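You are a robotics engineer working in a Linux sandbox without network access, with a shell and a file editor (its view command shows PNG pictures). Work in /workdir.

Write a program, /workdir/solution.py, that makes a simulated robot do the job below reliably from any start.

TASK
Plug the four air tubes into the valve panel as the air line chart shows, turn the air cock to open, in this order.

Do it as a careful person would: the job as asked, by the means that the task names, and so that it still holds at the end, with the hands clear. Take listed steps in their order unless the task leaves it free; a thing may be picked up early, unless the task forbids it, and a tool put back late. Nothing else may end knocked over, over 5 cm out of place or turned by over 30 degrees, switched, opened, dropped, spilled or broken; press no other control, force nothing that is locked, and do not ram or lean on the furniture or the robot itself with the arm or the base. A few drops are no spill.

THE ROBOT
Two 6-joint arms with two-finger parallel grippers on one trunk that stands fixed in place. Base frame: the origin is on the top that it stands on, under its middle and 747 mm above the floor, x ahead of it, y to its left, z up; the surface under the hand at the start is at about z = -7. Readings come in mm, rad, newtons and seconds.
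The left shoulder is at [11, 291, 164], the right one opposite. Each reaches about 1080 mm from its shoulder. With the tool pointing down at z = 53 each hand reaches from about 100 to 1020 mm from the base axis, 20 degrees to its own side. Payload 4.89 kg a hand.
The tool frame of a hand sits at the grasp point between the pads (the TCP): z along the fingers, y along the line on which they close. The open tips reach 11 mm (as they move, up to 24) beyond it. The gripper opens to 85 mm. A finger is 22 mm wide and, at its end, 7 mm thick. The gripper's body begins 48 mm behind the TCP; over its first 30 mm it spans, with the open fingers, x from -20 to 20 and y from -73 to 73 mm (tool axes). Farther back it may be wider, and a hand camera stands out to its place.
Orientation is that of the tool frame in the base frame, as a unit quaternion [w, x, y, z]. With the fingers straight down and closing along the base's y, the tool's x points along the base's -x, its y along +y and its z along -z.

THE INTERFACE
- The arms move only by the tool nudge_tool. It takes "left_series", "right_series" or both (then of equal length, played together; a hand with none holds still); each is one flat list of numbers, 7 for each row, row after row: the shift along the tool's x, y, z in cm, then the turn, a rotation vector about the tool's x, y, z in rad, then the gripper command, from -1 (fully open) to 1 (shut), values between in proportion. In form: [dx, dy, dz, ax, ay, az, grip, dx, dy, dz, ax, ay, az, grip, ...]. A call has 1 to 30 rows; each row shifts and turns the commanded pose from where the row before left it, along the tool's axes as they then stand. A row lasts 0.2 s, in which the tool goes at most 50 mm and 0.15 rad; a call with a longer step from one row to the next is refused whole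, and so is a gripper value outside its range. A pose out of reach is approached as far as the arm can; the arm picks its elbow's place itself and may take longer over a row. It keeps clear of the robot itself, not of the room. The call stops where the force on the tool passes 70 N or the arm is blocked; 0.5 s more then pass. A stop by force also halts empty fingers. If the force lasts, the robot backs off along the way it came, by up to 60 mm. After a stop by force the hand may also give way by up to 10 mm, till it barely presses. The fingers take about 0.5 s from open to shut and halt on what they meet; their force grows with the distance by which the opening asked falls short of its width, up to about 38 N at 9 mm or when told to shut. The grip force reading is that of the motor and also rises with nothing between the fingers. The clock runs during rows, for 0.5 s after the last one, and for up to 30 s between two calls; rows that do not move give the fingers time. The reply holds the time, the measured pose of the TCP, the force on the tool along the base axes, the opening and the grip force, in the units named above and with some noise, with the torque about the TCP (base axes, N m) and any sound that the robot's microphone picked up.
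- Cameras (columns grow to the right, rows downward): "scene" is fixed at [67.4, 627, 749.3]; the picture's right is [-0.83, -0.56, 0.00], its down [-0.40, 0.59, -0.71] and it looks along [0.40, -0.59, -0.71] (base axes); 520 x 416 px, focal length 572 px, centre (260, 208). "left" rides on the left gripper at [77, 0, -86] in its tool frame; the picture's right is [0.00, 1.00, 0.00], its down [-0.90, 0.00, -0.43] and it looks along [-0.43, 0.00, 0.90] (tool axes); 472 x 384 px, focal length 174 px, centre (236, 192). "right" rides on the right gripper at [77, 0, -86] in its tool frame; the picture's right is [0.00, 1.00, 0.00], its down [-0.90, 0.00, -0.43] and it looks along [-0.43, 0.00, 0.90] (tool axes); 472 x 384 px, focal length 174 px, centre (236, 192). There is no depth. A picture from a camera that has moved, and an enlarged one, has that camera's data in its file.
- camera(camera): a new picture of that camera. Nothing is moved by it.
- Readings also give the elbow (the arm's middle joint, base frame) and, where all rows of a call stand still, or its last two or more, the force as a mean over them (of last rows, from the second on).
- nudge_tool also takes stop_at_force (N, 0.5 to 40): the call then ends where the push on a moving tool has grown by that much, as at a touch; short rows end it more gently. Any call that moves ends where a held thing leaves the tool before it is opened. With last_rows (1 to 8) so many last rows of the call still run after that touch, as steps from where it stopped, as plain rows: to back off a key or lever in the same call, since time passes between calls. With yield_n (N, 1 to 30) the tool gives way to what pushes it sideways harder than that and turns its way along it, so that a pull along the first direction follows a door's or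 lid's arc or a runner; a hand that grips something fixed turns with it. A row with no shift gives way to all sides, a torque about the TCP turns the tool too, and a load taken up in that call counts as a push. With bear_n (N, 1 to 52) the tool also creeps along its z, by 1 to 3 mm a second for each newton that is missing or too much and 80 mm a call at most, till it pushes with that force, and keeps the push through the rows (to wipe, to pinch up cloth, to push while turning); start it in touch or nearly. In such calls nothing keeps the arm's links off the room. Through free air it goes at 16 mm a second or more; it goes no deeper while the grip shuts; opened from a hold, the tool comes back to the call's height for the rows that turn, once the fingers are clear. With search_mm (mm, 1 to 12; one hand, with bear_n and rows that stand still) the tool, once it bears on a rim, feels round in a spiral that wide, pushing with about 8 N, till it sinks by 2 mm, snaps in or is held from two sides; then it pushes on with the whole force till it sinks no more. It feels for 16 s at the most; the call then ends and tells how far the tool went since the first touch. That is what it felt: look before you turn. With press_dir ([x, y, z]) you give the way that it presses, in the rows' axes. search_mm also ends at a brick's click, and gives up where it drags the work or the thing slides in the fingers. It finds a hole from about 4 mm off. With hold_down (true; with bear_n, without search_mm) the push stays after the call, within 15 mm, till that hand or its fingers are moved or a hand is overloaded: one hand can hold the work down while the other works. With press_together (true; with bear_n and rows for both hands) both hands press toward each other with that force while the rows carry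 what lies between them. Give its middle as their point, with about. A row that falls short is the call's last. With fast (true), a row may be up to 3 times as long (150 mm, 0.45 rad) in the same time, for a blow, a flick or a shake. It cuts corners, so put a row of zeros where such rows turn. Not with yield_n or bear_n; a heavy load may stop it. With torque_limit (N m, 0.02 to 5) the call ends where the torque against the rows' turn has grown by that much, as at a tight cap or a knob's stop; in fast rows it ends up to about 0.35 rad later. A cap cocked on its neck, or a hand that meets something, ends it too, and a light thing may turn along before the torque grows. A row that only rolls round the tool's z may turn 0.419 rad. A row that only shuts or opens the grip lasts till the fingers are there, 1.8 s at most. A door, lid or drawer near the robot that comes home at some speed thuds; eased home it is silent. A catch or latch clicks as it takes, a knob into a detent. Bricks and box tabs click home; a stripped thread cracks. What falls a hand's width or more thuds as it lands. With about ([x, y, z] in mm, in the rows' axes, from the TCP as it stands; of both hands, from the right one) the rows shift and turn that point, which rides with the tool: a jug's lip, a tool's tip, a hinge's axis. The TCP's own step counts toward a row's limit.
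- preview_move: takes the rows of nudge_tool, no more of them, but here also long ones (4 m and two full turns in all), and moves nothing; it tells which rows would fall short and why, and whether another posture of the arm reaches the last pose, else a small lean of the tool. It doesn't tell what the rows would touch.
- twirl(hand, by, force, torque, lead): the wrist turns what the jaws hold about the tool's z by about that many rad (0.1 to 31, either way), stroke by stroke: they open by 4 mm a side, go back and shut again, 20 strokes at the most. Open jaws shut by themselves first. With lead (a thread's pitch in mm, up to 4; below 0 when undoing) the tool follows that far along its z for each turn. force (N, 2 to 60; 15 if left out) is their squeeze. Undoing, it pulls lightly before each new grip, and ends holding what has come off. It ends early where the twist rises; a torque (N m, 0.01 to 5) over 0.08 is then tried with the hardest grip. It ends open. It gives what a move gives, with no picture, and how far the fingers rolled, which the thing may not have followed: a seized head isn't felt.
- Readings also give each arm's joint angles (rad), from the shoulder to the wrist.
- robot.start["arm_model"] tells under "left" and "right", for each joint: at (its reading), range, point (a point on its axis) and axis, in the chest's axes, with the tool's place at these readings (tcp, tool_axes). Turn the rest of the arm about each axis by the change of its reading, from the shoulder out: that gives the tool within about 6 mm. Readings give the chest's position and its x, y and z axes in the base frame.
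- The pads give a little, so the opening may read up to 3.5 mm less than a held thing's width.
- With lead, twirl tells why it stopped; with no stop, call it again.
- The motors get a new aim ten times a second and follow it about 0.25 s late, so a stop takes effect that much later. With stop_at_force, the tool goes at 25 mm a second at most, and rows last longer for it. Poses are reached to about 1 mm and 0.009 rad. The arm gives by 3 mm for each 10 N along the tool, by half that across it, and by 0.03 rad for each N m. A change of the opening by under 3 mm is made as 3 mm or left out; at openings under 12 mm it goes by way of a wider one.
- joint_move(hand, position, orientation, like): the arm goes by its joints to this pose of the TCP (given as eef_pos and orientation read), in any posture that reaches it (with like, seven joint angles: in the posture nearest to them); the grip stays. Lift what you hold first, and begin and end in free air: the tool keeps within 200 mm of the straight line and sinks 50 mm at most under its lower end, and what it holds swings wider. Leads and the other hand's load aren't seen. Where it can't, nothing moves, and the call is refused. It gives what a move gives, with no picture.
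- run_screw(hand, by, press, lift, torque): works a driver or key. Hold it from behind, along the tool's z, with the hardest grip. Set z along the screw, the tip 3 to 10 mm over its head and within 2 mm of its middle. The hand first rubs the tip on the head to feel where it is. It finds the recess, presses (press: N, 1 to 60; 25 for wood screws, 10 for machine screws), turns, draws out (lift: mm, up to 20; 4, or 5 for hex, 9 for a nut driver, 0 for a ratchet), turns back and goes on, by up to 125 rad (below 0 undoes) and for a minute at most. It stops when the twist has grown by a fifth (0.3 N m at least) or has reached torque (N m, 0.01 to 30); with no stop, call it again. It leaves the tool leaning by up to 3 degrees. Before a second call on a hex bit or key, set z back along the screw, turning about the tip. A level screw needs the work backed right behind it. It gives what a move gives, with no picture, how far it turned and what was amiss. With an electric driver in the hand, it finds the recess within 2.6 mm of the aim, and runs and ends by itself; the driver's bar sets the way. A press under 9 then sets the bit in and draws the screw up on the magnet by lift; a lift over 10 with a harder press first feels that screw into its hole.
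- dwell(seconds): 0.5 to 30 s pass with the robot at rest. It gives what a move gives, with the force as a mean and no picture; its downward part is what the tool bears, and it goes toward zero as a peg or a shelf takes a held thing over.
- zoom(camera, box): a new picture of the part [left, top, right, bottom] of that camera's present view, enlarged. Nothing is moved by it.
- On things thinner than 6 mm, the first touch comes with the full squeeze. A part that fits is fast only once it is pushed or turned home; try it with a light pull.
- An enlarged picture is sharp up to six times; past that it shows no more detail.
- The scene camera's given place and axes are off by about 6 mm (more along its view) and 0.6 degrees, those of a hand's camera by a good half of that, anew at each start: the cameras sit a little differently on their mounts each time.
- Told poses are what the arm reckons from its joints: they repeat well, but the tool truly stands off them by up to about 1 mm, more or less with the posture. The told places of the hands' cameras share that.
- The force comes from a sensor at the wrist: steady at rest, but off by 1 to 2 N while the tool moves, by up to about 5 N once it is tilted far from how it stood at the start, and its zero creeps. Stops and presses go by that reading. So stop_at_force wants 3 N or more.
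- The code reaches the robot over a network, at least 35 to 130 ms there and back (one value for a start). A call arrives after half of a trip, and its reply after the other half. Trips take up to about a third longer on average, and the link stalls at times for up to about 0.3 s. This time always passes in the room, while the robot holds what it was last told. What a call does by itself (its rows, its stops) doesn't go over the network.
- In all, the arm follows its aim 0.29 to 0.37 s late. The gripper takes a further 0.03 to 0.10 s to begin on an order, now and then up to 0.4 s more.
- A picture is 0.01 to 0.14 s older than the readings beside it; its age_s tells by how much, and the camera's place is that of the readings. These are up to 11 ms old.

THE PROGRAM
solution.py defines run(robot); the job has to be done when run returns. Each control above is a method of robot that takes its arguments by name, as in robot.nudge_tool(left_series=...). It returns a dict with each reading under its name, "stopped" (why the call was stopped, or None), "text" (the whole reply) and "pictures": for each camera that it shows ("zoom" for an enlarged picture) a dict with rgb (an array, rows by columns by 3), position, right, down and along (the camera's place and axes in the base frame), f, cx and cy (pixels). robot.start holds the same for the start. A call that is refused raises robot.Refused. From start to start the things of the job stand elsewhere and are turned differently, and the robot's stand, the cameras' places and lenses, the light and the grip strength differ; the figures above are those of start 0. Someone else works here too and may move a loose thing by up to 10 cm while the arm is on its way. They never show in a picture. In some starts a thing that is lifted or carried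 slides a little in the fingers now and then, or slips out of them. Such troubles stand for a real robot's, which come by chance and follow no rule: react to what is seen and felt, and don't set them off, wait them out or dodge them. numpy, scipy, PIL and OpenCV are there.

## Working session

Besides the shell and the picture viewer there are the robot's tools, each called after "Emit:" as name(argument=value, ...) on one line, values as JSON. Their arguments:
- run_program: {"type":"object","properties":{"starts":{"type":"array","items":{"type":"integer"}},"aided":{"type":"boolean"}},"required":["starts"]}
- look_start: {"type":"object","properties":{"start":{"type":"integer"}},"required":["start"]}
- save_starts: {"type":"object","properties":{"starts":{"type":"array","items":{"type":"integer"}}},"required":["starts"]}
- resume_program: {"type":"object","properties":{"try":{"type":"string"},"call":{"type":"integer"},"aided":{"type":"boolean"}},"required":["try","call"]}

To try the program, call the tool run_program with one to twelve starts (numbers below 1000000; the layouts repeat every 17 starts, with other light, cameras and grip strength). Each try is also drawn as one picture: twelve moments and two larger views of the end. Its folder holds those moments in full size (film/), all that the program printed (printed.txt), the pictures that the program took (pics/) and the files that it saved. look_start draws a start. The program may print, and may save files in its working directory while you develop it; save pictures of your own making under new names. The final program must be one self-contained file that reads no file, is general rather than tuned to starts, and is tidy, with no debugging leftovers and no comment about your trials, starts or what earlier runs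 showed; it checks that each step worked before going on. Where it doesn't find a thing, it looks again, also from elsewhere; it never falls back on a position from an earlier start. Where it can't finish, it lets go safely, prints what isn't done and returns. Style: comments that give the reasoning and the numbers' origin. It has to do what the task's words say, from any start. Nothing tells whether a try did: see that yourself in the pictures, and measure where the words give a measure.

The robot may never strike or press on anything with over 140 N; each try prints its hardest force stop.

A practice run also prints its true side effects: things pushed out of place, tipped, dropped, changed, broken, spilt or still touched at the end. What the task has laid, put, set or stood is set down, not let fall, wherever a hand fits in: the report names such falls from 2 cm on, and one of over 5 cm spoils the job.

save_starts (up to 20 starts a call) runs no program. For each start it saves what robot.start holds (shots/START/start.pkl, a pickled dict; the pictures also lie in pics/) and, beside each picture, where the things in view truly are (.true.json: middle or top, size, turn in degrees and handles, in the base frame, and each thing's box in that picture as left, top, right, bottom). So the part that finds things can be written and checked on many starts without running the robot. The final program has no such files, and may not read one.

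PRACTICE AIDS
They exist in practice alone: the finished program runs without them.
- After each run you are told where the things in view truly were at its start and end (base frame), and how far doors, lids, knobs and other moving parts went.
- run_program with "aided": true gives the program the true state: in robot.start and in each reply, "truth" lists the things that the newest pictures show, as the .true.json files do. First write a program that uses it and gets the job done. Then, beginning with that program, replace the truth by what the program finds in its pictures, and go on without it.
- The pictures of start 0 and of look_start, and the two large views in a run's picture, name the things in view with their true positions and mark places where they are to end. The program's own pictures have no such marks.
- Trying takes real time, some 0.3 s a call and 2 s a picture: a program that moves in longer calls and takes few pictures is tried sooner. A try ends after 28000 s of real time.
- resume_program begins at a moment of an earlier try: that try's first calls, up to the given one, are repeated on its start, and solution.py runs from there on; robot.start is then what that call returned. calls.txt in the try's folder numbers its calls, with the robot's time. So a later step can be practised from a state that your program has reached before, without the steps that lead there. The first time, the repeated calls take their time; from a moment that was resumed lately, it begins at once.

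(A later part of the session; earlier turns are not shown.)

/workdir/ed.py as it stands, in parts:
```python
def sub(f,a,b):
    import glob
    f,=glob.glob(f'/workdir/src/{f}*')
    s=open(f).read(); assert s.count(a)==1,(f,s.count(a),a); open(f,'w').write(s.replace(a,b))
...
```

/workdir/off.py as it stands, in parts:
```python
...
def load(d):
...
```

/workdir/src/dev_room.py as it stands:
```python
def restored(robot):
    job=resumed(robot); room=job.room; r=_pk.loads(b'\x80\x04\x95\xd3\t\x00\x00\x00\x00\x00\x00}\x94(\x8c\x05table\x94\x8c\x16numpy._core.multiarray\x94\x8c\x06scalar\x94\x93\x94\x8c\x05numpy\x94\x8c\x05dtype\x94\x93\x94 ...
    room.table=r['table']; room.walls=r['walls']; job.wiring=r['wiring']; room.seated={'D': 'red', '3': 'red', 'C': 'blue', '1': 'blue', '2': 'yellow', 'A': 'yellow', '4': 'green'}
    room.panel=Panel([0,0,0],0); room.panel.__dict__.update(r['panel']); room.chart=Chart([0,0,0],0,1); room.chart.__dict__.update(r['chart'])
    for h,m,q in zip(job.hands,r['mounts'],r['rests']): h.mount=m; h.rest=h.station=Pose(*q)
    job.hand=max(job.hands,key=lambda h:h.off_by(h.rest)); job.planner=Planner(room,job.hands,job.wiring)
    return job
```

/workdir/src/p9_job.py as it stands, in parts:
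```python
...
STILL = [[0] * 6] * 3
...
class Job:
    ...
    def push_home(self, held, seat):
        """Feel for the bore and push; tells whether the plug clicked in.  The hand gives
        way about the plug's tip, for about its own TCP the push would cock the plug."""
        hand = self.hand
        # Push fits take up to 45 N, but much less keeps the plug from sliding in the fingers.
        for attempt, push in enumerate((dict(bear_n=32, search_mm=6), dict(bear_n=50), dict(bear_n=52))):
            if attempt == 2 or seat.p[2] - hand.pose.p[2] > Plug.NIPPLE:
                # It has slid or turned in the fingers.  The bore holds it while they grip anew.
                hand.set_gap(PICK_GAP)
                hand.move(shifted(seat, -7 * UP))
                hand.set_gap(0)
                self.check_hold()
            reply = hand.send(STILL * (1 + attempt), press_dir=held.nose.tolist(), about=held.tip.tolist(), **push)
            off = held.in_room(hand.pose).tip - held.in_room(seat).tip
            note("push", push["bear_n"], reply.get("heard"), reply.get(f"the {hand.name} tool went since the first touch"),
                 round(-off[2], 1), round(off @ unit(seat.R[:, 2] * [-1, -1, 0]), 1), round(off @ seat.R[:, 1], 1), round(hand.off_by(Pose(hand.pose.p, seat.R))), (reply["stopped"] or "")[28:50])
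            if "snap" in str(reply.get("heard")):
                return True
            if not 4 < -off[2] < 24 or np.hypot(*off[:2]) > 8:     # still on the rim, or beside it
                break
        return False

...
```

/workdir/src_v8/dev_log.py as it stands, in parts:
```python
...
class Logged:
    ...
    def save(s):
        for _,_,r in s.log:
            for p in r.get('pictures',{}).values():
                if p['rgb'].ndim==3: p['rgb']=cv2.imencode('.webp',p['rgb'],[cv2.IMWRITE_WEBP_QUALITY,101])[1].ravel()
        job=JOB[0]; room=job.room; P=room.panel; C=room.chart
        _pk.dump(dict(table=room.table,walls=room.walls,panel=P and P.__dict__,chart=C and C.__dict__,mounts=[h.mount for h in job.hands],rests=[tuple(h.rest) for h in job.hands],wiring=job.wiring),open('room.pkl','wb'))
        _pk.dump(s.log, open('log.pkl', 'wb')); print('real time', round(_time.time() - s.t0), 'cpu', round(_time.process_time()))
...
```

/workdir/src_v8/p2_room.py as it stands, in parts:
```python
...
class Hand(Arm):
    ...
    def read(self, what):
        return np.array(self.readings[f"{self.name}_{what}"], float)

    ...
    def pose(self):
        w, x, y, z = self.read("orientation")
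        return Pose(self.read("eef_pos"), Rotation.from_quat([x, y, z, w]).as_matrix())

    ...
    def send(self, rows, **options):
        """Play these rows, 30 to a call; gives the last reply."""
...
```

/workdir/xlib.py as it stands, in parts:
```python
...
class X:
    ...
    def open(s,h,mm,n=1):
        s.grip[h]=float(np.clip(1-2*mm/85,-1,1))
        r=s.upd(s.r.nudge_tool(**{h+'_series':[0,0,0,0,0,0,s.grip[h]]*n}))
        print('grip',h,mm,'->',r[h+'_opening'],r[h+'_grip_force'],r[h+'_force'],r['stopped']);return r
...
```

```bash
cd /workdir && cat src/p2_room.py
```

```text
# --------------------------------------------------------------------------- the room

class Panel:
    """The valve panel.  Its own frame: x toward the chart, y along the row toward port A,
    z up, origin amid the mouths of ports 1 to 4.  The sizes were measured in close
    pictures of a panel with a port pitch of 35.4; `scale` fits them to the one at hand."""

    PORTS = {"A": (11.8, 190.2), "B": (11.8, 116.2), "1": (0, 53.1), "2": (0, 17.7),
             "3": (0, -17.7), "4": (0, -53.1), "C": (11.8, -116.2), "D": (11.8, -190.2)}
    MOUTH_HEIGHT = 51.8     # of all ports, over the table
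    RING_RADIUS = 4.6       # the bright rim of a port's bore
    COCK = (45.5, -276.1, -7.0)     # where the lever meets its axis
    LEVER = (17.0, 62.0)    # the red sleeve, from the axis
    PLATE = ((-44, -331, -60), (68, 254, -46))
    BLOCK = ((-15, -75, -50), (57, 75, -19))
    CYLINDERS = (((-3, 101, -50), (28, 200, -18)), ((-3, -200, -50), (28, -101, -18)))
    FITTINGS = (((30, -65, -20), (55, 65, -3)),         # solenoids
                ((4, 200, -38), (20, 230, -22)), ((4, -230, -38), (20, -200, -22)))     # rods
    SUPPLY = (((41, -260, -40), (51, -75, -28)),        # pipe
              ((34, -298, -50), (57, -254, -3)), ((-20, -282, -11), (46, -270, -3)))    # cock, lever

    def __init__(self, origin, yaw, scale=1.0, port_shifts=np.zeros((8, 2))):
        self.origin, self.yaw, self.scale = np.array(origin, float), yaw, scale
        self.axes = turn(UP, yaw)
        self.ports = {name: self.place((*(at + shift), 0))
                      for (name, at), shift in zip(self.PORTS.items(), port_shifts)}

    def place(self, local):
        return self.origin + self.scale * np.asarray(local, float) @ self.axes.T

    def local(self, points):
        return (points - self.origin) @ self.axes / self.scale

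    def solids(self, boxes, margin):
        return [self.place(list(itertools.product(*zip(np.subtract(low, margin), np.add(high, margin)))))
                for low, high in boxes]

    def distance(self, points, plate=True):
        q = self.local(points)
        boxes = [self.PLATE] * plate + [self.BLOCK, *self.CYLINDERS, *self.FITTINGS, *self.SUPPLY]
        boxes += [((x - 8, y - 8, -20), (x + 8, y + 8, 0)) for x, y in self.PORTS.values()]
        return self.scale * np.min([box_distance(q, *np.array(b, float)) for b in boxes], 0)


class Chart:
    """The chart, a board that leans back on a foot.  Its own frame: x into it, y to the left along
    its face, z up, origin on the table amid its front edge; sizes are parts of its width."""

    HEIGHT, RIDGE = 0.632, 0.365

    def __init__(self, origin, yaw, width):
        self.origin, self.yaw, self.width = np.array(origin, float), yaw, width
        self.axes = turn(UP, yaw)
        self.marks = {}     # colour: points of its patch in the legend

    def on_face(self, left, up):
        """The point of the face this far left of its middle and this far up it (0 to 1)."""
        left, up = np.broadcast_arrays(left, up)
        return self.origin + self.width * np.stack([self.RIDGE * up, left, self.HEIGHT * up], -1) @ self.axes.T

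    def outward(self, side):
        """The level way out past its left (1) or right (-1) edge."""
        return side * self.axes[:, 1]

    def distance(self, points):
        q = (points - self.origin) @ self.axes
        face = q @ unit([-self.HEIGHT, 0, self.RIDGE])
        d = np.stack([np.maximum(face, -q[..., 0]), np.abs(q[..., 1]) - self.width / 2,
                      q[..., 2] - self.HEIGHT * self.width], -1)
        return np.linalg.norm(np.maximum(d, 0), axis=-1) + np.minimum(d.max(-1), 0)


class Room:
    """What the arms must keep clear of, as far as it is known yet."""

    def __init__(self):
        self.table = -5.0       # the robot stands on it, on plates of about this height
        self.walls = []
        self.panel = None
        self.chart = None
        self.seated = {}        # port name: colour of the plug in it
        self.popped = False     # whether a plug may have come out since they were last looked at

    def fixed_distance(self, points):
        """To the trunk (post, head and mast), the walls, the next work place and the chart."""
        distances = [segment_distance(points, np.zeros(3), 170 * UP) - 50,
                     np.linalg.norm(points - [35, 0, 130], axis=-1) - 35,
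                     segment_distance(points, 170 * UP, np.array([-330.0, 0, 900])) - 32]
        # The walls stand some 20 mm behind the line at which the bench hides them.
        distances += [far + 10 - points @ outward for outward, far in self.walls]
        if self.panel:
            distances.append(box_distance(self.panel.local(points), np.array([60.0, 580, -99]), np.array([900.0, 2000, 250])))
        # Until it is found, the chart is somewhere beyond the tubes, and lower than the hands start.
        distances.append(self.chart.distance(points) if self.chart else
                         box_distance(points, np.array([340.0, -900, -50]), np.array([1200.0, 900, 290])))
        return np.min(distances, 0)

    def floor(self, point):
        """The height of what fingers meet beside a plug at this point: the table, or the panel's plate."""
        low, high = np.array(Panel.PLATE, float)
        on_plate = box_distance(self.panel.local(point)[:2], low[:2], high[:2]) < 22
        return self.panel.place(high)[2] if on_plate else self.table

    def low_distance(self, points):
        """To the table and the panel."""
        d = points[..., 2] - self.table
        return d if self.panel is None else np.minimum(d, self.panel.distance(points))

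    def arch_distance(self, points):
        """To the space in which the tubes that are plugged in may stand."""
        if not self.seated:
            return np.full(points.shape[:-1], np.inf)
        along = [Panel.PORTS[name][1] for name in self.seated]
        return box_distance(self.panel.local(points), np.array([-45, min(along) - 5, -50]),
                            np.array([15, max(along) + 5, 130]))


# --------------------------------------------------------------------------- pictures

class Picture:
    """A picture with its camera, whose mount can be corrected afterwards."""

    def __init__(self, data, hand):
        self.rgb, self.f, self.hand, self.gap = data["rgb"], data["f"], hand, hand.gap
        self.centre = np.array([data["cx"], data["cy"]]) - 0.5  # cx and cy count from a pixel's edge
        self.told_at = np.array(data["position"], float)
        self.told_axes = np.array([data["right"], data["down"], data["along"]], float)
        R = self.told_axes.T @ CAMERA_AXES
        self.tool = Pose(self.told_at - R @ CAMERA_AT, R)
        self.remount(hand.mount)

    def remount(self, mount):
        """mount: the camera's shift (mm) and turn (degrees) on the hand, in the tool's axes."""
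        self.at = self.told_at + self.tool.R @ mount[:3]
        self.axes = Rotation.from_rotvec(self.tool.R @ np.radians(mount[3:])).apply(self.told_axes)
        return self

    def project(self, points):
        q = (points - self.at) @ self.axes.T
        return self.centre + self.f * q[..., :2] / np.maximum(q[..., 2:], 1.0)

    def ray(self, pixels):
        q = (np.asarray(pixels, float) - self.centre) / self.f
        return unit(np.concatenate([q, np.ones_like(q[..., :1])], -1) @ self.axes)

    def on_level(self, pixels, z):
        ray = self.ray(pixels)
        return self.at + ray * (z - self.at[2]) / ray[..., 2:]

    def sample(self, image, points, outside=0.0):
        """The image's values where these points appear."""
        uv = self.project(points).astype(np.float32)
        rows = uv if uv.ndim == 3 else uv.reshape(1, -1, 2)
        values = cv2.remap(image, rows, None, cv2.INTER_LINEAR, borderMode=cv2.BORDER_CONSTANT,
                           borderValue=(outside,) * 4)
        return values.reshape(uv.shape[:-1] + image.shape[2:])

    def shade(self, solids):
        """True where any of these convex solids, each given by its corners, appears."""
        mask = np.zeros(self.rgb.shape[:2], np.uint8)
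        for corners in solids:
            uv = np.clip(self.project(np.array(corners, float)), -3e4, 3e4)
            cv2.fillConvexPoly(mask, cv2.convexHull(np.round(uv).astype(np.int32)), 1)
        return mask > 0

    def unhidden(self):
        """True where the hand's own fingers and body are not in the way."""
        tip, half = tip_reach(self.gap), self.gap / 2
        parts = [[(x, y, z) for x in (-22, 22) for y in (-45, 45) for z in (-47, -75)]]
        for s in (-1, 1):
            parts.append([(x, s * y, z) for x in (-12, 12) for y, z in
                          ((half - 1, tip + 1), (half + 9, tip + 1), (half - 1, tip - 45), (half + 18, tip - 45))])
            parts.append([(x, s * y, z) for x in (-20, 20) for y, z in
                          ((half, tip - 40), (half + 30, tip - 36), (0.3 * half, -70), (78, -70))])
        return ~self.shade(self.tool.p + np.array(corners, float) @ self.tool.R.T for corners in parts)


def level_grid(centre, half_x, half_y, step, axes=np.eye(3)):
    """Points of a level rectangle, rows along the first axis and columns along the second."""
    x, y = np.meshgrid(np.arange(-half_x, half_x + step / 2, step),
                       np.arange(-half_y, half_y + step / 2, step), indexing="ij")
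    return centre + x[..., None] * axes[:, 0] + y[..., None] * axes[:, 1]


# --------------------------------------------------------------------------- moving a hand

LEASH = 345.0   # a tube is about 360 long between its plugs; a held end stays this near the other


class Hand(Arm):
    """One arm with its gripper and camera."""

    def __init__(self, name, robot, readings, room):
        super().__init__(name, robot.start)
        self.robot, self.readings, self.room = robot, readings, room
        self.gap = FULL_GAP         # the opening asked for
        self.mount = np.zeros(6)
        self.other = None
        self.leash = None           # while it holds a tube's second end: the port with the first
        self.snagged = False        # whether something held it back on its last way
        # It waits at its own side, high enough for the other hand to work beneath it.
        self.rest = Pose(np.array([400.0, self.side * 380, 530]), attitude(0))
        self.station = self.rest    # where it is while the other hand works

    def read(self, what):
        return np.array(self.readings[f"{self.name}_{what}"], float)

    @property
    def pose(self):
        w, x, y, z = self.read("orientation")
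        return Pose(self.read("eef_pos"), Rotation.from_quat([x, y, z, w]).as_matrix())

    @property
    def opening(self):
        return float(self.read("opening"))

    def clearance(self, pose, gap=None, working=False):
        """Room to spare (mm) at each pose, beyond a safe margin; negative where it won't do.
        A working hand may go among the tubes and put its fingertips to the table or the panel."""
        room, other = self.room, self.other
        joints, at, points, radii = self.balls(pose, max(self.opening, self.gap) if gap is None else gap)
        index = np.arange(len(radii))
        margin = np.where(index < self.HAND, 12.0, 3.0 if working else 20.0)
        low_margin = np.where(working & (radii < 15), -np.inf, margin)
        spare = np.minimum(room.fixed_distance(points) - margin, room.low_distance(points) - low_margin)
        # A joint that gets under an arch would pull its plug out.  The shoulder has no choice.
        arch_margin = np.select([index < self.ELBOW, np.tile(not working, len(index)), index < self.HAND, radii > 21],
                                [-np.inf, 25, 5, -15], -np.inf)
        spare = np.minimum(spare, room.arch_distance(points) - arch_margin)
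        # The arm's own links, as thick as the robot's controller takes them to be.
        shoulder, upper_end, elbow, fore_end = (
            at[k][..., None, :] for k in ("shoulder", "upper_end", "elbow", "fore_end"))
        for first, a, b, radius in ((self.WRIST, shoulder, upper_end, 82), (self.WRIST, shoulder, self.base, 90),
                                    (self.HAND, elbow, fore_end, 62),
                                    *((self.WRIST, arm.base * [1, 1, 0], arm.base, 85) for arm in (self, other))):
            spare[..., first:] = np.minimum(spare[..., first:], segment_distance(points[..., first:, :], a, b) - radius)
        _, _, centres, sizes = other.balls(other.station, FULL_GAP)
        apart = cdist(points.reshape(-1, 3), centres[sizes > 10]) - sizes[sizes > 10]
        spare = np.minimum(spare, apart.min(1).reshape(spare.shape) - 28)
        spare = np.nan_to_num((spare - radii).min(-1), nan=-300)
        if self.leash is not None:
            spare = np.minimum(spare, LEASH - np.linalg.norm(pose.p - self.leash, axis=-1))
        # A degree of room in a joint is counted as 3 mm, and 4 degrees are kept in hand.
        return np.minimum(spare, 3 * (self.slack(joints) - 4))

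    def routes(self, start, goal):
        """Those of some simple ways (straight, or by a few high points) that are clear, the shortest
        first.  Ways that may brush the standing tubes come last."""
        def raised(pose, z, angles=None):
            R = pose.R if angles is None else attitude(*angles)
            return Pose(np.array([*pose.p[:2], max(z, pose.p[2])]), R)

        def length(way):
            return sum(len(self.between(a, b).p) for a, b in zip([start] + way, way))

        def clear(a, b, working):
            poses = self.between(a, b, 20, 6)
            # Near its ends a way may be as tight as the ends themselves are.
            return np.all(self.clearance(poses, working=working) >= np.min([
                np.minimum(8 * working, tight - 2 + 0.15 * np.linalg.norm(poses.p - p, axis=-1))
                for p, tight in zip(ends.p, tightness[working])], 0))

        ends = stacked([start, goal])
        tightness = {working: self.clearance(ends, working=working) for working in (False, True)}
        yaws = self.angles(start)[0], self.angles(goal)[0]
        ways = [[]]
        for z in (140, 240, 340, 420):
            if z > ends.p[:, 2].min():
                ways += [[raised(start, z)], [raised(goal, z)], [raised(start, z), raised(goal, z)]]
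            ways.append([raised(start, z, (yaws[0], 0, 0)), raised(goal, z, (yaws[1], 0, 0))])
            for x, y in ((330, 0), (380, 250 * self.side), (420, -100 * self.side)):
                hub = Pose(np.array([x, y, z], float), attitude(np.mean(yaws)))
                ways += [[hub], [raised(start, z), hub, raised(goal, z)]]
        brushing = []
        for way in sorted((w + [goal] for w in ways), key=length):
            if all(clear(a, b, True) for a, b in zip([start] + way, way)):
                if all(clear(a, b, False) for a, b in zip([start] + way, way)):
                    yield way
                else:
                    brushing.append(way)
        yield from sorted(brushing, key=lambda way: -len(way))

    def rows(self, goals, step, twist):
        """Rows of a shift (mm) and a turn (rad) in the tool's axes that lead straight through these poses."""
        rows, now = [], self.pose
        for goal in goals:
            for p, R in zip(*self.between(now, goal, step, twist)):
                rows.append([*((p - now.p) @ now.R), *Rotation.from_matrix(now.R.T @ R).as_rotvec()])
                now = Pose(p, R)
        return rows

    def series(self, rows):
        grip = np.clip(1 - 2 * self.gap / FULL_GAP, -1, 1)
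        return {f"{self.name}_series": [float(v) for row in rows for v in (*np.divide(row[:3], 10), *row[3:], grip)]}

    def send(self, rows, **options):
        """Play these rows, 30 to a call; gives the last reply."""
        for i in range(0, len(rows), 30):
            reply = self.robot.nudge_tool(**self.series(rows[i:i + 30]), **options)
            self.readings.update(reply)
            self.room.popped |= "pop" in str(reply.get("heard"))
            if reply["stopped"] or "out of reach" in reply["text"]:
                break
        return reply

    def move(self, *goals, step=40.0, twist=7.5, **options):
        """Go straight through these poses; step and twist are those of a row (0.2 s)."""
        return self.send(self.rows(goals, step, twist), **options)

    def in_reach(self, *goals):
        """Whether the robot itself would go through these poses.  A preview takes 30 rows, but long ones."""
        coarse = (self.rows(goals, 40 * k, 7.5 * k) for k in (1, 1.5, 2, 3, 5, 100))
        rows = next(rows for rows in coarse if len(rows) <= 30)
        return "fall short" not in self.robot.preview_move(**self.series(rows))["text"]

    def off_by(self, goal):
        """How far the tool is from a pose, a degree counted as a millimetre."""
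        now = self.pose
        return max(np.linalg.norm(goal.p - now.p), np.degrees(Rotation.from_matrix(now.R.T @ goal.R).magnitude()))

    def reach(self, *goals, within=3.0, **options):
        """Move, and make sure that the hand has arrived.  If it is stopped, it backs off
        the way it came; after a hard stop all the way, and it goes on warily."""
        start = self.pose
        if self.snagged:
            options = {**options, "stop_at_force": 15}
        reply = self.move(*goals, **options)
        free = not reply["stopped"] and np.linalg.norm(self.read("force")) < 12
        if free and within < self.off_by(goals[-1]) < 25:
            reply = self.move(goals[-1], step=10)
        stopped = reply["stopped"] or ""
        self.snagged = bool(stopped) and (self.snagged or "passed its limit" in stopped)
        if self.snagged or "blocked" in stopped:
            trail = [start] + [Pose(*q) for a, b in zip((start, *goals), goals) for q in zip(*self.between(a, b))]
            back = trail[max(0, np.argmin([self.off_by(pose) for pose in trail]) - 2)::-1]
            self.move(*(back if self.snagged else back[:1]), step=20, stop_at_force=30)
        if stopped or self.off_by(goals[-1]) > max(within, 3.0):
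            raise Setback(f"the {self.name} hand did not arrive: {stopped or 'it fell short'}")

    def farthest(self, offset):
        """The present pose, shifted by as much of this offset as there is room for."""
        poses = [shifted(self.pose, part * offset) for part in np.linspace(0, 1, 2 + int(np.linalg.norm(offset) / 5))]
        return poses[np.cumprod(self.clearance(stacked(poses[1:]), working=True) > 0).sum()]

    def way_to(self, goal, *onward):
        """A clear way to the goal, and from there straight through any further poses; or None."""
        ways = (way + list(onward) for way in itertools.islice(self.routes(self.pose, goal), 5))
        return next((way for way in ways if self.in_reach(*way)), None)

    def travel(self, goal, *onward, **options):
        way = self.way_to(goal, *onward)
        if way is None:
            raise Setback(f"no clear way for the {self.name} hand")
        self.reach(*way, **options)

    def set_gap(self, gap):
        self.gap = gap
        return self.send([[0] * 6])

    def choose_rest(self):
        """As far out as the walls allow.  The shoulder turns with the arm, and must not stand over the ports."""
        rests = stacked([Pose(np.array([x, self.side * y, 530]), attitude(0))
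                         for x, y in np.linspace((400, 380), (480, 180), 11)])
        spare = self.clearance(rests) - 5
        if self.room.panel:
            _, at = self.solve(rests)
            row = (self.room.panel.place((6, y, 0)) * [1, 1, 0] for y in (-210, 210))
            housing = (at["shoulder"] + np.multiply.outer([-40, 30], at["inward"])) * [1, 1, 0]
            spare = np.minimum(spare, segment_distance(housing, *row).min(0) - 90)
        best = np.argmax(np.minimum(spare, 0))
        self.rest = self.station = Pose(rests.p[best], rests.R[best])

    def park(self):
        if self.off_by(self.rest) > 10:
            self.travel(self.rest, within=10)

    def snap(self, target=None, half=None):
        """A picture: all of the view, or as much as shows `half` mm above and below the target."""
        if target is None:
            return Picture(self.robot.camera(camera=self.name)["pictures"][self.name], self)
        lens, pose = self.robot.start["pictures"][self.name], self.pose
        q = CAMERA_AXES @ ((target - pose.p) @ pose.R - CAMERA_AT - self.mount[:3])
        size = np.array(lens["rgb"].shape[1::-1])
        reach = size / 2 * np.clip(lens["f"] * half / q[2] / (size[1] / 2), 1 / 6, 0.9)
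        middle = np.clip([lens["cx"], lens["cy"]] + lens["f"] * q[:2] / q[2], reach, size - reach)
        box = [int(round(v)) for v in (*(middle - reach), *(middle + reach))]
        return Picture(self.robot.zoom(camera=self.name, box=box)["pictures"]["zoom"], self)

    @staticmethod
    def eye_pose(eye, target, yaw, inward):
        """The pose with the camera at `eye` that has the target `inward` degrees from the tool's z,
        toward the fingers.  The fingertips are at 31, the picture's upper edge at -22."""
        sight = unit(target - eye)
        top = unit(-level(yaw) + (level(yaw) @ sight) * sight)
        c, s = np.cos(np.radians(inward)), np.sin(np.radians(inward))
        x, z = c * top - s * sight, c * sight + s * top
        R = np.column_stack([x, np.cross(z, x), z])
        return Pose(eye - R @ CAMERA_AT, R)

    def go_to_first(self, poses):
        """Go to the first of these poses that is clear and can be reached; tells whether there was one."""
        poses = list(poses)
        spare = self.clearance(stacked(poses))
        for pose in [q for q, s in zip(poses, spare) if s > 0][:6]:
            way = self.way_to(pose)
            if way:
                self.reach(*way, within=10)
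                return True
        return False
```

```bash
cd /workdir && cat src/x_one.py src/dev_note.py src/dev_log.py src/dev_resume.py mkres.py ed.py && ls runs | tail -5 && cat t_push.py
```

```text
def run(robot):
    job=restored(robot)
    try: job.connect_end()
    except Setback as e: print('SETBACK',e)
    finally: ROBOT.save(); print(''.join(l[:130].rstrip()+'\n' for l in open('notes.txt')))


def note(*a): open('notes.txt','a').write(' '.join(map(str,(len(ROBOT.log)-1,*a)))+'\n')
def TRUTH(p,pose=None):
    T=ROBOT.truth or []; out=[]
    for t in T:
        if t['name']==p.colour+' air plug':
            c=np.array(t['centre']); tube=[u for u in T if u['name']==p.colour+' air tube']
            if not tube: continue
            n=unit(c-min((np.array(k) for k in tube[0]['corners']),key=lambda k:np.linalg.norm(k-c))); out.append((c-3.3*n,n,t['tilt']))
    if not out: return ''
    c,n,t=min(out,key=lambda q:np.linalg.norm(q[0]-p.centre)); d=c-p.centre
    if pose is not None:
        away=unit(pose.R[:,2]*[-1,-1,0]); return f'true-model away {d@away:.1f} side {d@pose.R[:,1]:.1f} up {d[2]:.1f} tilt {t} nose.away {np.degrees(n@away):.0f}'
    return f'err {np.linalg.norm(d):.1f} dz {d[2]:.1f} ang {np.degrees(np.arccos(n@p.nose)):.0f}'

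def tplugs(colour):
    T=ROBOT.truth; out=[]
    for t in T:
        if t['name']==colour+' air plug':
            c=np.array(t['centre']); tube=[u for u in T if u['name']==colour+' air tube']
            n=unit(c-min((np.array(k) for k in tube[0]['corners']),key=lambda k:np.linalg.norm(k-c))) if tube and 'corners' in tube[0] else UP
            out.append(Plug(colour,c-3.3*n,n))
    return out
def tchart(): return [(t['centre'],t['yaw'],t['tilt']) for t in ROBOT.truth or [] if 'chart' in t['name']]
def HOVER(hand,held): note("hover", TRUTH(held.in_room(hand.pose), hand.pose))
LAST=[None]
def NEXT(job,m):
    a=job.planner.anchor(m.plug.colour); P=job.room.panel; extra=''
    if a:
        d=m.plug.centre-P.ports[a]; extra=f'landed r {np.hypot(*d[:2]):.0f} b {wrap(bearing(d)-P.yaw):.0f} (lay {LAST[0]}) nose {wrap(bearing(m.plug.nose)-P.yaw):.0f} tilt {m.plug.tilt:.0f} z {m.plug.centre[2]-job.room.table:.0f}'
    LAST[0]=m.lay
    note("next", m.plug.colour, round(m.merit), m.hand.name, m.port or '~', 'swing', m.swing, 'lay', m.lay, 'slant', round(np.degrees(np.arcsin(m.plug.nose@m.grip.R[:,2]))), extra)
def PULL(hand,seat):
    p0=hand.pose; out=[]
    for k in range(1,14):
        r=hand.move(shifted(p0,1.5*k*UP)) if k==1 else hand.send([[*(1.5*UP@p0.R),0,0,0]])
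        out.append((round(hand.pose.p[2]-p0.p[2],1),round(hand.read('force')[2]),*([r.get('heard')] if r.get('heard') else [])))
        if r.get('heard'): break
    note('NOTE pull',hand.opening,hand.read('grip_force'),*out)


# ---- development only: log every call and reply
import pickle as _pk, time as _time, traceback as _tb
class Logged:
    def __init__(s, robot):
        s._r = robot; s.start = robot.start; s.Refused = robot.Refused; s.log = [('start', {}, robot.start)]; s.t0 = _time.time(); s.truth = robot.start.get('truth')
    def __getattr__(s, name):
        f = getattr(s._r, name)
        def call(**k):
            r = f(**k); s.log.append((name, k, r))
            if r.get('truth') is not None: s.truth = r['truth']
            return r
        return call
    def save(s):
        for _,_,r in s.log:
            for p in r.get('pictures',{}).values():
                if p['rgb'].ndim==3: p['rgb']=cv2.imencode('.webp',p['rgb'],[cv2.IMWRITE_WEBP_QUALITY,101])[1].ravel()
        job=JOB[0]; room=job.room; P=room.panel; C=room.chart
        _pk.dump(dict(table=room.table,walls=room.walls,panel=P and P.__dict__,chart=C and C.__dict__,mounts=[h.mount for h in job.hands],rests=[tuple(h.rest) for h in job.hands],wiring=job.wiring),open('room.pkl','wb'))
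        _pk.dump(s.log, open('log.pkl', 'wb')); print('real time', round(_time.time() - s.t0), 'cpu', round(_time.process_time()))
JOB=[]; _init=Job.__init__
def _i(s,r): _init(s,r); JOB.append(s)
Job.__init__=_i


ARM_MODEL={'left': {'at': [-0.21904, 0.09268, 0.0, 1.40516, 1.49592, 1.5708, -0.21782], 'range': [[-2.96706, 2.96706], [-1.65806, 1.95477], [0.0, 0.0], [0.03491, 2.86234], [-1.15192, 4.76475], [-2.96706, 2.96706], [-3.05433, 3.05433]], 'point': [[60.0, 420.0, 0.0], [90.0, 285.3, 0.0], [90.0, 285.3, 0.0], [99.9, 421.7, 423.2], [481.5, 506.7, 451.8], [509.1, 382.7, 451.8], [606.5, 404.4, 351.6]], 'axis': [[0.0, 0.0, -1.0], [-0.2173, 0.9761, 0.0], [0.0, 0.0, 0.0], [-0.2173, 0.9761, 0.0], [0.2173, -0.9761, 0.0], [0.9761, 0.2173, -0.0018], [0.0018, 0.0003, 1.0]], 'slides': [False, False, False, False, False, False, False], 'tcp': [606.3, 404.4, 209.6], 'tool_axes': [[-1.0, -0.0012, 0.0018], [-0.0012, 1.0, -0.0003], [-0.0018, -0.0003, -1.0]]}, 'right': {'at': [0.20298, 0.0391, 0.0, 1.63904, 1.67901, 1.57027, 0.20246], 'range': [[-2.96706, 2.96706], [-1.65806, 1.95477], [0.0, 0.0], [0.03491, 2.86234], [-1.15192, 4.76475], [-2.96706, 2.96706], [-3.05433, 3.05433]], 'point': [[60.0, -420.0, 0.0], [32.2, -284.8, 0.0], [32.2, -284.8, 0.0], [74.8, -409.8, 424.7], [456.6, -331.2, 382.7], [430.9, -206.8, 382.7], [529.0, -186.6, 282.8]], 'axis': [[0.0, 0.0, 1.0], [-0.2017, 0.9795, 0.0], [0.0, 0.0, 0.0], [-0.2017, 0.9795, 0.0], [0.2017, -0.9795, 0.0], [-0.9795, -0.2017, -0.0009], [0.0008, 0.0007, -1.0]], 'slides': [False, False, False, False, False, False, False], 'tcp': [529.1, -186.5, 140.8], 'tool_axes': [[-1.0, -0.0005, -0.0008], [-0.0005, 1.0, 0.0007], [0.0008, 0.0007, -1.0]]}}
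def resumed(robot):
    global ROBOT
    robot.start.setdefault('arm_model',ARM_MODEL)
    robot.start['pictures']={n:robot.camera(camera=n)['pictures'][n] for n in('left','right')}
    robot.start.update({k:v for k,v in robot.dwell(seconds=0.5).items() if k!='pictures'})
    ROBOT=Logged(robot); job=Job(ROBOT)
    for h in job.hands: h.gap=0 if h.read('grip_force')>10 else h.opening
    return job
# mkres.py run call : dev file that restores the room for a resumed try
from off import *
d,call=sys.argv[1],int(sys.argv[2]); log,pics,job=setup(d); P=job.room.panel; seated={}
for p in true_plugs([p for p in pics if p.call<=call][-1].truth):
    for n,at in P.ports.items():
        if np.linalg.norm(p.centre-at-10*UP)<6: seated[n]=p.colour
if not seated:
    for w in map(str.split,open(f'runs/{d}/notes.txt')):
        if w[1]=='next': port,col=w[5],w[2]
        if w[1]=='push' and w[3]=='snap' and int(w[0])<=call: seated[port]=col
open('src/dev_room.py','w').write(f'''

def restored(robot):
    job=resumed(robot); room=job.room; r=_pk.loads({open(f"runs/{d}/room.pkl","rb").read()!r})
    room.table=r['table']; room.walls=r['walls']; job.wiring=r['wiring']; room.seated={seated!r}
    room.panel=Panel([0,0,0],0); room.panel.__dict__.update(r['panel']); room.chart=Chart([0,0,0],0,1); room.chart.__dict__.update(r['chart'])
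    for h,m,q in zip(job.hands,r['mounts'],r['rests']): h.mount=m; h.rest=h.station=Pose(*q)
    job.hand=max(job.hands,key=lambda h:h.off_by(h.rest)); job.planner=Planner(room,job.hands,job.wiring)
    return job
''')
print(seated)
def sub(f,a,b):
    import glob
    f,=glob.glob(f'/workdir/src/{f}*')
    s=open(f).read(); assert s.count(a)==1,(f,s.count(a),a); open(f,'w').write(s.replace(a,b))
def cut(f,a,b,new):
    "replace from marker a up to (not including) marker b (None: the end)"
    import glob
    f,=glob.glob(f'/workdir/src/{f}*')
    s=open(f).read(); assert s.count(a)==1,(f,s.count(a),a); i=s.index(a); j=len(s) if b is None else s.index(b,i+1); open(f,'w').write(s[:i]+new+s[j:])
044_start1082
045_start1057
046_start1058
047_start1057
048_start1057
from off import *
def show(d,lo,hi,port,col):
    log,pics,job=setup(d); P=job.room.panel
    for i,(n,k,r) in list(enumerate(log))[lo:hi+1]:
        if n!='nudge_tool': continue
        H=job.hands['right_series' in k]; at_call(job,log,i); a=H.angles(H.pose); a[0]-=P.yaw
        t=min((t for t in r['truth'] if t['name']==col+' air plug'),key=lambda t:np.linalg.norm(t['centre']-P.ports[port]))
        print(' ',i,k.get('bear_n',''),((H.pose.p-P.ports[port])@P.axes).round(1),a.round().astype(int),'op',H.opening,H.read('grip_force'),'F',(H.read('force')@P.axes).round().astype(int),r.get('heard') or '','plug',((t['centre']-P.ports[port])@P.axes).round(1),t['tilt'],r['time_s'])
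if len(sys.argv)==6: show(sys.argv[1],int(sys.argv[2]),int(sys.argv[3]),*sys.argv[4:])
else:
  for d in [d for a in sys.argv[1:] for d in sorted(glob.glob(f'runs/{a}*'))]:
    for w in map(str.split,open(d+'/notes.txt')):
        if w[1]=='next': port,col,first=w[5],w[2],w[9]!='None'
        if w[1]=='push' and w[2]=='32' and w[3]!='snap': print(d,port,col,first); show(d,int(w[0])-1,int(w[0])+1,port,col)
```

```bash
cd /workdir && cp -r src src_v9 && python - <<'E'
from ed import *
sub('p9','dict(bear_n=50), dict(bear_n=52))','dict(bear_n=50, yield_n=4), dict(bear_n=52, yield_n=4))')
E
python mkres.py 043_start1057 388 && ./build.sh src/dev_log.py src/dev_note.py src/dev_resume.py src/dev_room.py src/x_one.py && cat runs/048_start1057/notes.txt | cut -c1-140
```

```text
{'D': 'red', '3': 'red', 'C': 'blue', '1': 'blue', '2': 'yellow', 'A': 'yellow', '4': 'green'}
8 seen [('g', 190, 134, 23)]
8 next green 0 left B swing 15.0 lay None slant 45 landed r 265 b 44 (lay None) nose 53 tilt 23 z 9
16 close 0.81 [ 2.2 -0.2  5.2] [0. 0.] err 9.3 dz -6.0 ang 24
22 close 0.97 [ 1.8  5.6 -4.2] [0. 0.] err 1.1 dz -0.6 ang 2
25 descent False False -0.3
31 hover true-model away -0.8 side 0.4 up -1.0 tilt 3 nose.away 3
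32 push 32 None [0.7, 1.3, -5.0] 7.6 1.4 0.6 1 
33 push 50 None None 18.5 3.1 0.7 1 
37 push 52 None None 16.8 1.4 0.6 0 
```

Emit:
resume_program(try="043_start1057", call=388, aided=true)

```text
start 1057: the program ran to its end; ended at 653 s after 37 calls; force stops 0; side effects: none; picture: runs/049_start1057/film.png
truly, at the start (base frame, mm): blue air tube middle [286.0, 105.0, 0.0]; blue air plug middle [234.0, 298.0, 3.0], turned 4.0 degrees; blue air plug middle [359.0, -83.0, 3.0], turned -157.0 degrees; yellow air tube middle [442.0, 30.0, 0.0]; yellow air plug middle [362.0, 215.0, 3.0], turned -156.0 degrees; yellow air plug middle [515.0, -158.0, 3.0], turned 28.0 degrees; red air tube middle [342.0, 69.0, 0.0]; red air plug middle [294.0, 266.0, 3.0], turned -167.0 degrees; red air plug middle [391.0, -126.0, 3.0], turned 14.0 degrees; green air tube middle [539.0, -1.0, 4.0]; green air plug middle [435.0, 151.0, 3.0], turned -130.0 degrees; green air plug middle [696.0, -100.0, 4.0], turned 23.0 degrees; air cock middle [279.0, -207.0, 42.0], turned to 0.0 degrees (shut 0.0, open 90.0); air line chart middle [599.0, 180.0, 140.0], turned -77.0 degrees
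truly, at the end (base frame, mm): blue air tube middle [234.0, 11.0, 135.0]; blue air plug middle [187.0, 114.0, 56.0], turned -95.0 degrees; blue air plug middle [236.0, -48.0, 56.0], turned 42.0 degrees; yellow air tube middle [181.0, 173.0, 156.0]; yellow air plug middle [195.0, 80.0, 56.0], turned 154.0 degrees; yellow air plug middle [167.0, 251.0, 56.0], turned -30.0 degrees; red air tube middle [246.0, -49.0, 150.0]; red air plug middle [202.0, 46.0, 56.0], turned -118.0 degrees; red air plug middle [252.0, -118.0, 56.0], turned 60.0 degrees; green air tube middle [211.0, 113.0, 148.0]; green air plug middle [210.0, 12.0, 56.0], turned 150.0 degrees; green air plug middle [184.0, 180.0, 56.0], turned -59.0 degrees; air cock middle [279.0, -207.0, 42.0], turned to 0.0 degrees (shut 0.0, open 90.0); air line chart middle [600.0, 184.0, 139.0], turned -75.0 degrees
truly, parts that move: air cock turns from 0 (shut) to 90 (open) degrees: 0 at the start, 0 to 0 on the way, 0 at the end
real time 57 cpu 2
8 seen [('g', 190, 134, 23)]
8 next green 0 left B swing 15.0 lay None slant 45 landed r 265 b 44 (lay None) nose 53 tilt 23 z 8
16 close 0.82 [ 1.8 -0.1  4.4] [0. 0.] err 8.5 dz -5.0 ang 24
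22 close 0.98 [ 2.4  5.9 -3.2] [0. 0.] err 0.9 dz -0.5 ang 3
25 descent False False -0.1
30 hover true-model away 0.0 side -0.3 up -1.5 tilt 4 nose.away 5
31 push 32 snap [1.1, -0.5, -13.8] 16.1 0.3 0.8 2 : it sank and bears ag
```

```bash
cd /workdir && tail -22 runs/048_start1057/calls.txt | cut -c1-200; cat src/x_push.py; grep -h "push" runs/04[0-3]*/notes.txt | grep -v "32 snap" | cut -c1-120 | head -60
```

```text
408 618.3 s preview_move
409 620.8 s nudge_tool
410 620.9 s zoom
411 621.0 s preview_move
412 622.9 s nudge_tool
413 622.9 s zoom
414 624.7 s nudge_tool
415 625.6 s nudge_tool
416 628.1 s nudge_tool
417 629.1 s nudge_tool
418 631.5 s nudge_tool
419 631.6 s preview_move
420 634.4 s nudge_tool
421 636.5 s nudge_tool
422 637.4 s nudge_tool
423 655.5 s nudge_tool
424 657.3 s nudge_tool
425 658.8 s nudge_tool
426 659.7 s nudge_tool
427 660.8 s nudge_tool
428 663.2 s nudge_tool
429 665.9 s nudge_tool
def run(robot):
    job=restored(robot); hand=job.hands[0]; P=job.room.panel; port=P.ports['3']
    hover=hand.pose; seat=shifted(hover,-6*UP); held=Plug('red',port+(6+23.2)*UP,-UP).in_tool(hover)
    def depth(): return min(((t['centre'][2]-port[2],t['tilt']) for t in ROBOT.truth if t['name']=='red air plug' and np.linalg.norm(t['centre']-port)<60),default=(99,0))
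    def say(w,r):
        tip=P.local(held.in_room(hand.pose).tip)-P.local(port)
        print(w,'tip',tip.round(1),'pitch',hand.angles(hand.pose)[1].round(1),'F',(hand.read('force')@P.axes).round(),'z,tilt',np.round(depth(),1),r.get('heard'),r['time_s'],(r['stopped'] or '')[28:60])
    def reset():
        hand.set_gap(PICK_GAP); hand.move(shifted(hover,(depth()[0]-z0)*UP)); hand.set_gap(0); r=hand.move(hover,step=2); hand.move(hover); say('reset',r)
    z0=depth()[0]; d=held.nose.tolist()
    try:
        say('about32',hand.send(STILL,bear_n=32,search_mm=6,press_dir=d,about=held.tip.tolist())); reset()
        say('about52',hand.send(STILL,bear_n=52,search_mm=6,press_dir=d,about=held.tip.tolist())); reset()
        say('s10',hand.send(STILL,bear_n=10,search_mm=6,press_dir=d))
        for f in (20,30,40,50): say(f'bear{f}',hand.send(STILL*2,bear_n=f,press_dir=d,hold_down=True))
        reset()
        say('s10',hand.send(STILL,bear_n=10,search_mm=6,press_dir=d))
        say('bear50',hand.send(STILL*2,bear_n=50,press_dir=d)); reset()
        say('s10',hand.send(STILL,bear_n=10,search_mm=6,press_dir=d))
        for k in range(10):
            r=hand.send([[*(2*held.nose),0,0,0]]+STILL); say('step',r)
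            if r.get('heard') or hand.read('force')[2]>50: break
        reset()
        say('s52',hand.send(STILL,bear_n=52,search_mm=6,press_dir=d))
    finally: ROBOT.save()
82 push 32 None [0.0, 1.7, -4.9] 7.3 1.2 -0.5 1 
83 push 50 snap None 21.1 2.4 0.2 2 
186 push 32 None [-0.9, -1.4, -5.4] 5.7 1.2 1.8 1 ): it sank and bears a
187 push 50 snap None 15.0 -0.4 1.8 0 
272 push 32 None [0.5, 0.6, -8.6] 9.3 2.7 -1.4 2 ): it sank and bears a
273 push 50 None None 18.4 2.6 -1.7 1 
277 push 52 None None 22.6 0.0 -1.9 1 
299 push 32 None [0.8, 0.8, -5.3] 8.5 -0.4 -1.0 1 : it sank and bears ag
300 push 50 snap None 17.0 -0.7 -1.0 2 
79 push 32 None [1.7, -2.1, -5.5] 9.7 2.3 0.4 1 
80 push 50 snap None 22.5 3.1 -0.4 2 
109 push 32 None [3.8, 4.0, -17.8] 14.0 4.7 1.2 1 : it sank and bears ag
113 push 50 None None 15.7 -0.7 0.4 1 
117 push 52 None None 19.1 0.2 0.9 0 
```

```bash
cd /workdir && python - <<'E'
import pickle,numpy as np
log=pickle.load(open('runs/048_start1057/log.pkl','rb'))
for i in range(30,38):
    n,k,r=log[i]; print(i,{a:(np.round(b,3).tolist() if 'series' not in a else len(b)//7) for a,b in k.items()}, r['left_eef_pos'], r['left_force'], r['left_torque'], r['left_opening'], r['left_grip_force'])
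print(log[32][2]['text'])
E
```

```text
30 {'left_series': 7} [198.5, 189.3, 91.1] [1.0, -0.4, -0.6] [0.0, 0.06, -0.08] 13.6 32.2
31 {'left_series': 1} [199.2, 188.2, 90.9] [0.9, -0.5, -0.8] [0.01, 0.05, -0.07] 13.6 31.7
32 {'left_series': 3, 'press_dir': [0.708, -0.0, 0.706], 'about': [13.314, -0.0, 38.653], 'bear_n': 32, 'search_mm': 6} [199.7, 189.1, 78.0] [4.9, -13.5, 2.3] [-0.44, 0.03, 0.17] 13.6 31.6
33 {'left_series': 6, 'press_dir': [0.708, -0.0, 0.706], 'about': [13.314, -0.0, 38.653], 'bear_n': 50} [201.9, 190.1, 66.8] [2.9, -12.2, 38.2] [-0.63, 0.55, 0.19] 13.2 31.7
34 {'left_series': 1} [201.9, 190.1, 66.8] [1.2, -0.5, -0.4] [-0.03, 0.08, -0.09] 18.4 0.1
35 {'left_series': 1} [198.9, 191.0, 68.9] [9.4, -3.1, -0.1] [-0.05, -0.09, 0.1] 19.2 3.1
36 {'left_series': 1} [199.8, 188.7, 69.8] [11.1, -11.0, -0.6] [-0.21, -0.12, 0.19] 13.6 31.4
37 {'left_series': 9, 'press_dir': [0.708, -0.0, 0.706], 'about': [13.314, -0.0, 38.653], 'bear_n': 52} [200.6, 189.0, 68.5] [1.7, -13.2, 53.0] [-0.82, 0.71, 0.22] 13.2 31.8
time_s: 655.5
left_eef_pos: [199.7, 189.1, 78.0]
left_orientation: [0.098, 0.899, 0.224, -0.364]
left_force: [4.9, -13.5, 2.3]
left_mean force: [0.73, -0.72, 6.23]
left_torque: [-0.44, 0.03, 0.17]
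left_opening: 13.6
left_grip_force: 31.6
left_joint angles: [0.051, -0.161, 0.0, 2.485, 1.635, 1.192, -2.742]
left_elbow: [-7.9, 416.0, 584.1]
right_eef_pos: [399.2, -379.8, 530.1]
right_orientation: [0.0, -0.001, 1.0, 0.001]
right_force: [-0.4, 0.6, -0.5]
right_mean force: [-0.45, 0.47, -0.26]
right_torque: [-0.06, -0.08, -0.01]
right_opening: 85.2
right_grip_force: 0.0
right_joint angles: [-0.286, -0.291, 0.0, 1.323, 1.031, 1.569, -0.286]
right_elbow: [-54.9, -379.0, 571.0]
left joints allow a turn about the tool's z of: [0.175, -5.76]
the left tool went since the first touch: [0.7, 1.3, -5.0]
chest position: [-0.0, 0.1, 164.0]
chest axes: [[1.0, 0.0, 0.0], [0.0, 1.0, 0.0], [0.0, 0.0, 1.0]]
```

```bash
cd /workdir && cat > src/x_jam.py <<'E'
def run(robot):
    job=restored(robot); hand=job.hands[0]; P=job.room.panel; port=P.ports['B']
    d=[0.708,0,0.706]; tip=[13.314,0,38.653]
    def depth(): return [((np.array(t['centre'])-port).round(1).tolist(),t['tilt']) for t in ROBOT.truth if t['name']=='green air plug' and np.linalg.norm(t['centre']-port)<60]
    def say(w,r):
        print(w,'tip',(hand.pose.p+hand.pose.R@tip-port).round(1),'F',hand.read('force').round(),hand.read('torque'),depth(),r.get('heard'),r['time_s'],(r['stopped'] or '')[28:60])
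    try:
        say('now',hand.send(STILL))
        say('yield',hand.send(STILL*2,bear_n=8,yield_n=2,press_dir=d,about=tip))
        say('y32',hand.send(STILL*2,bear_n=32,yield_n=3,press_dir=d,about=tip))
        say('y50',hand.send(STILL*2,bear_n=50,yield_n=3,press_dir=d,about=tip))
    finally: ROBOT.save()
E
./build.sh src/dev_log.py src/dev_note.py src/dev_resume.py src/dev_room.py src/x_jam.py
```

```text
(no output)
```

Emit:
resume_program(try="048_start1057", call=423, aided=true)

```text
start 1057: the program ran to its end; ended at 664 s after 7 calls; force stops 0; side effects: green tube b is still touched; picture: runs/050_start1057/film.png
truly, at the start (base frame, mm): blue air tube middle [286.0, 105.0, 0.0]; blue air plug middle [234.0, 298.0, 3.0], turned 4.0 degrees; blue air plug middle [359.0, -83.0, 3.0], turned -157.0 degrees; yellow air tube middle [442.0, 30.0, 0.0]; yellow air plug middle [362.0, 215.0, 3.0], turned -156.0 degrees; yellow air plug middle [515.0, -158.0, 3.0], turned 28.0 degrees; red air tube middle [342.0, 69.0, 0.0]; red air plug middle [294.0, 266.0, 3.0], turned -167.0 degrees; red air plug middle [391.0, -126.0, 3.0], turned 14.0 degrees; green air tube middle [539.0, -1.0, 4.0]; green air plug middle [435.0, 151.0, 3.0], turned -130.0 degrees; green air plug middle [696.0, -100.0, 4.0], turned 23.0 degrees; air cock middle [279.0, -207.0, 42.0], turned to 0.0 degrees (shut 0.0, open 90.0); air line chart middle [599.0, 180.0, 140.0], turned -77.0 degrees
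truly, at the end (base frame, mm): blue air tube middle [234.0, 11.0, 135.0]; blue air plug middle [187.0, 114.0, 56.0], turned -95.0 degrees; blue air plug middle [236.0, -48.0, 56.0], turned 42.0 degrees; yellow air tube middle [181.0, 173.0, 156.0]; yellow air plug middle [195.0, 81.0, 56.0], turned 154.0 degrees; yellow air plug middle [167.0, 251.0, 56.0], turned -30.0 degrees; red air tube middle [245.0, -49.0, 150.0]; red air plug middle [202.0, 46.0, 56.0], turned -118.0 degrees; red air plug middle [252.0, -118.0, 56.0], turned 60.0 degrees; green air tube middle [212.0, 112.0, 148.0]; green air plug middle [210.0, 12.0, 56.0], turned 150.0 degrees; green air plug middle [184.0, 179.0, 56.0], turned -57.0 degrees; air cock middle [279.0, -207.0, 42.0], turned to 0.0 degrees (shut 0.0, open 90.0); air line chart middle [600.0, 184.0, 139.0], turned -75.0 degrees
truly, parts that move: air cock turns from 0 (shut) to 90 (open) degrees: 0 at the start, 0 to 0 on the way, 0 at the end
now tip [ 1.8  0.5 -7.7] F [  5. -13.   3.] [-0.45 -0.01  0.21] [([1.0, -0.2, 12.3], 2)] None 657.9 
yield tip [ 1.7  0.3 -7.9] F [ 1. -5.  8.] [-0.31  0.21  0.11] [([1.0, -1.2, 12.3], 1)] None 659.8 
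y32 tip [  2.1   0.9 -14.2] F [-2. -4. 26.] [-0.39  0.45 -0.03] [([1.0, -1.2, 7.3], 1)] snap 661.7 
y50 tip [  3.7   1.6 -17.9] F [-3. -5. 46.] [-0.59  0.67 -0.03] [([1.0, -1.2, 7.3], 2)] None 663.5 
real time 9 cpu 0
```

```bash
cd /workdir && python - <<'E'
s=open('src/x_jam.py').read()
s='\n'.join(l for l in s.split('\n') if "say('yield'" not in l and "say('y32'" not in l)
open('src/x_jam2.py','w').write(s)
E
./build.sh src/dev_log.py src/dev_note.py src/dev_resume.py src/dev_room.py src/x_jam2.py
```

```text
(no output)
```

Emit:
resume_program(try="048_start1057", call=423, aided=true)

```text
start 1057: the program ran to its end; ended at 660 s after 5 calls; force stops 0; side effects: green tube b is still touched; picture: runs/051_start1057/film.png
truly, at the start (base frame, mm): blue air tube middle [286.0, 105.0, 0.0]; blue air plug middle [234.0, 298.0, 3.0], turned 4.0 degrees; blue air plug middle [359.0, -83.0, 3.0], turned -157.0 degrees; yellow air tube middle [442.0, 30.0, 0.0]; yellow air plug middle [362.0, 215.0, 3.0], turned -156.0 degrees; yellow air plug middle [515.0, -158.0, 3.0], turned 28.0 degrees; red air tube middle [342.0, 69.0, 0.0]; red air plug middle [294.0, 266.0, 3.0], turned -167.0 degrees; red air plug middle [391.0, -126.0, 3.0], turned 14.0 degrees; green air tube middle [539.0, -1.0, 4.0]; green air plug middle [435.0, 151.0, 3.0], turned -130.0 degrees; green air plug middle [696.0, -100.0, 4.0], turned 23.0 degrees; air cock middle [279.0, -207.0, 42.0], turned to 0.0 degrees (shut 0.0, open 90.0); air line chart middle [599.0, 180.0, 140.0], turned -77.0 degrees
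truly, at the end (base frame, mm): blue air tube middle [234.0, 11.0, 135.0]; blue air plug middle [187.0, 114.0, 56.0], turned -95.0 degrees; blue air plug middle [236.0, -48.0, 56.0], turned 42.0 degrees; yellow air tube middle [181.0, 173.0, 156.0]; yellow air plug middle [195.0, 81.0, 56.0], turned 154.0 degrees; yellow air plug middle [167.0, 251.0, 56.0], turned -30.0 degrees; red air tube middle [245.0, -49.0, 150.0]; red air plug middle [202.0, 46.0, 56.0], turned -118.0 degrees; red air plug middle [252.0, -118.0, 56.0], turned 60.0 degrees; green air tube middle [211.0, 113.0, 148.0]; green air plug middle [210.0, 12.0, 56.0], turned 150.0 degrees; green air plug middle [184.0, 180.0, 56.0], turned -56.0 degrees; air cock middle [279.0, -207.0, 42.0], turned to 0.0 degrees (shut 0.0, open 90.0); air line chart middle [600.0, 184.0, 139.0], turned -75.0 degrees
truly, parts that move: air cock turns from 0 (shut) to 90 (open) degrees: 0 at the start, 0 to 0 on the way, 0 at the end
now tip [ 1.8  0.5 -7.7] F [  5. -13.   2.] [-0.45  0.    0.21] [([1.0, -0.2, 12.3], 2)] None 657.9 
y50 tip [  1.9   0.7 -16.9] F [-3. -6. 48.] [-0.71  0.69  0.02] [([1.0, -0.2, 7.3], 1)] snap 659.8 
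real time 6 cpu 0
```

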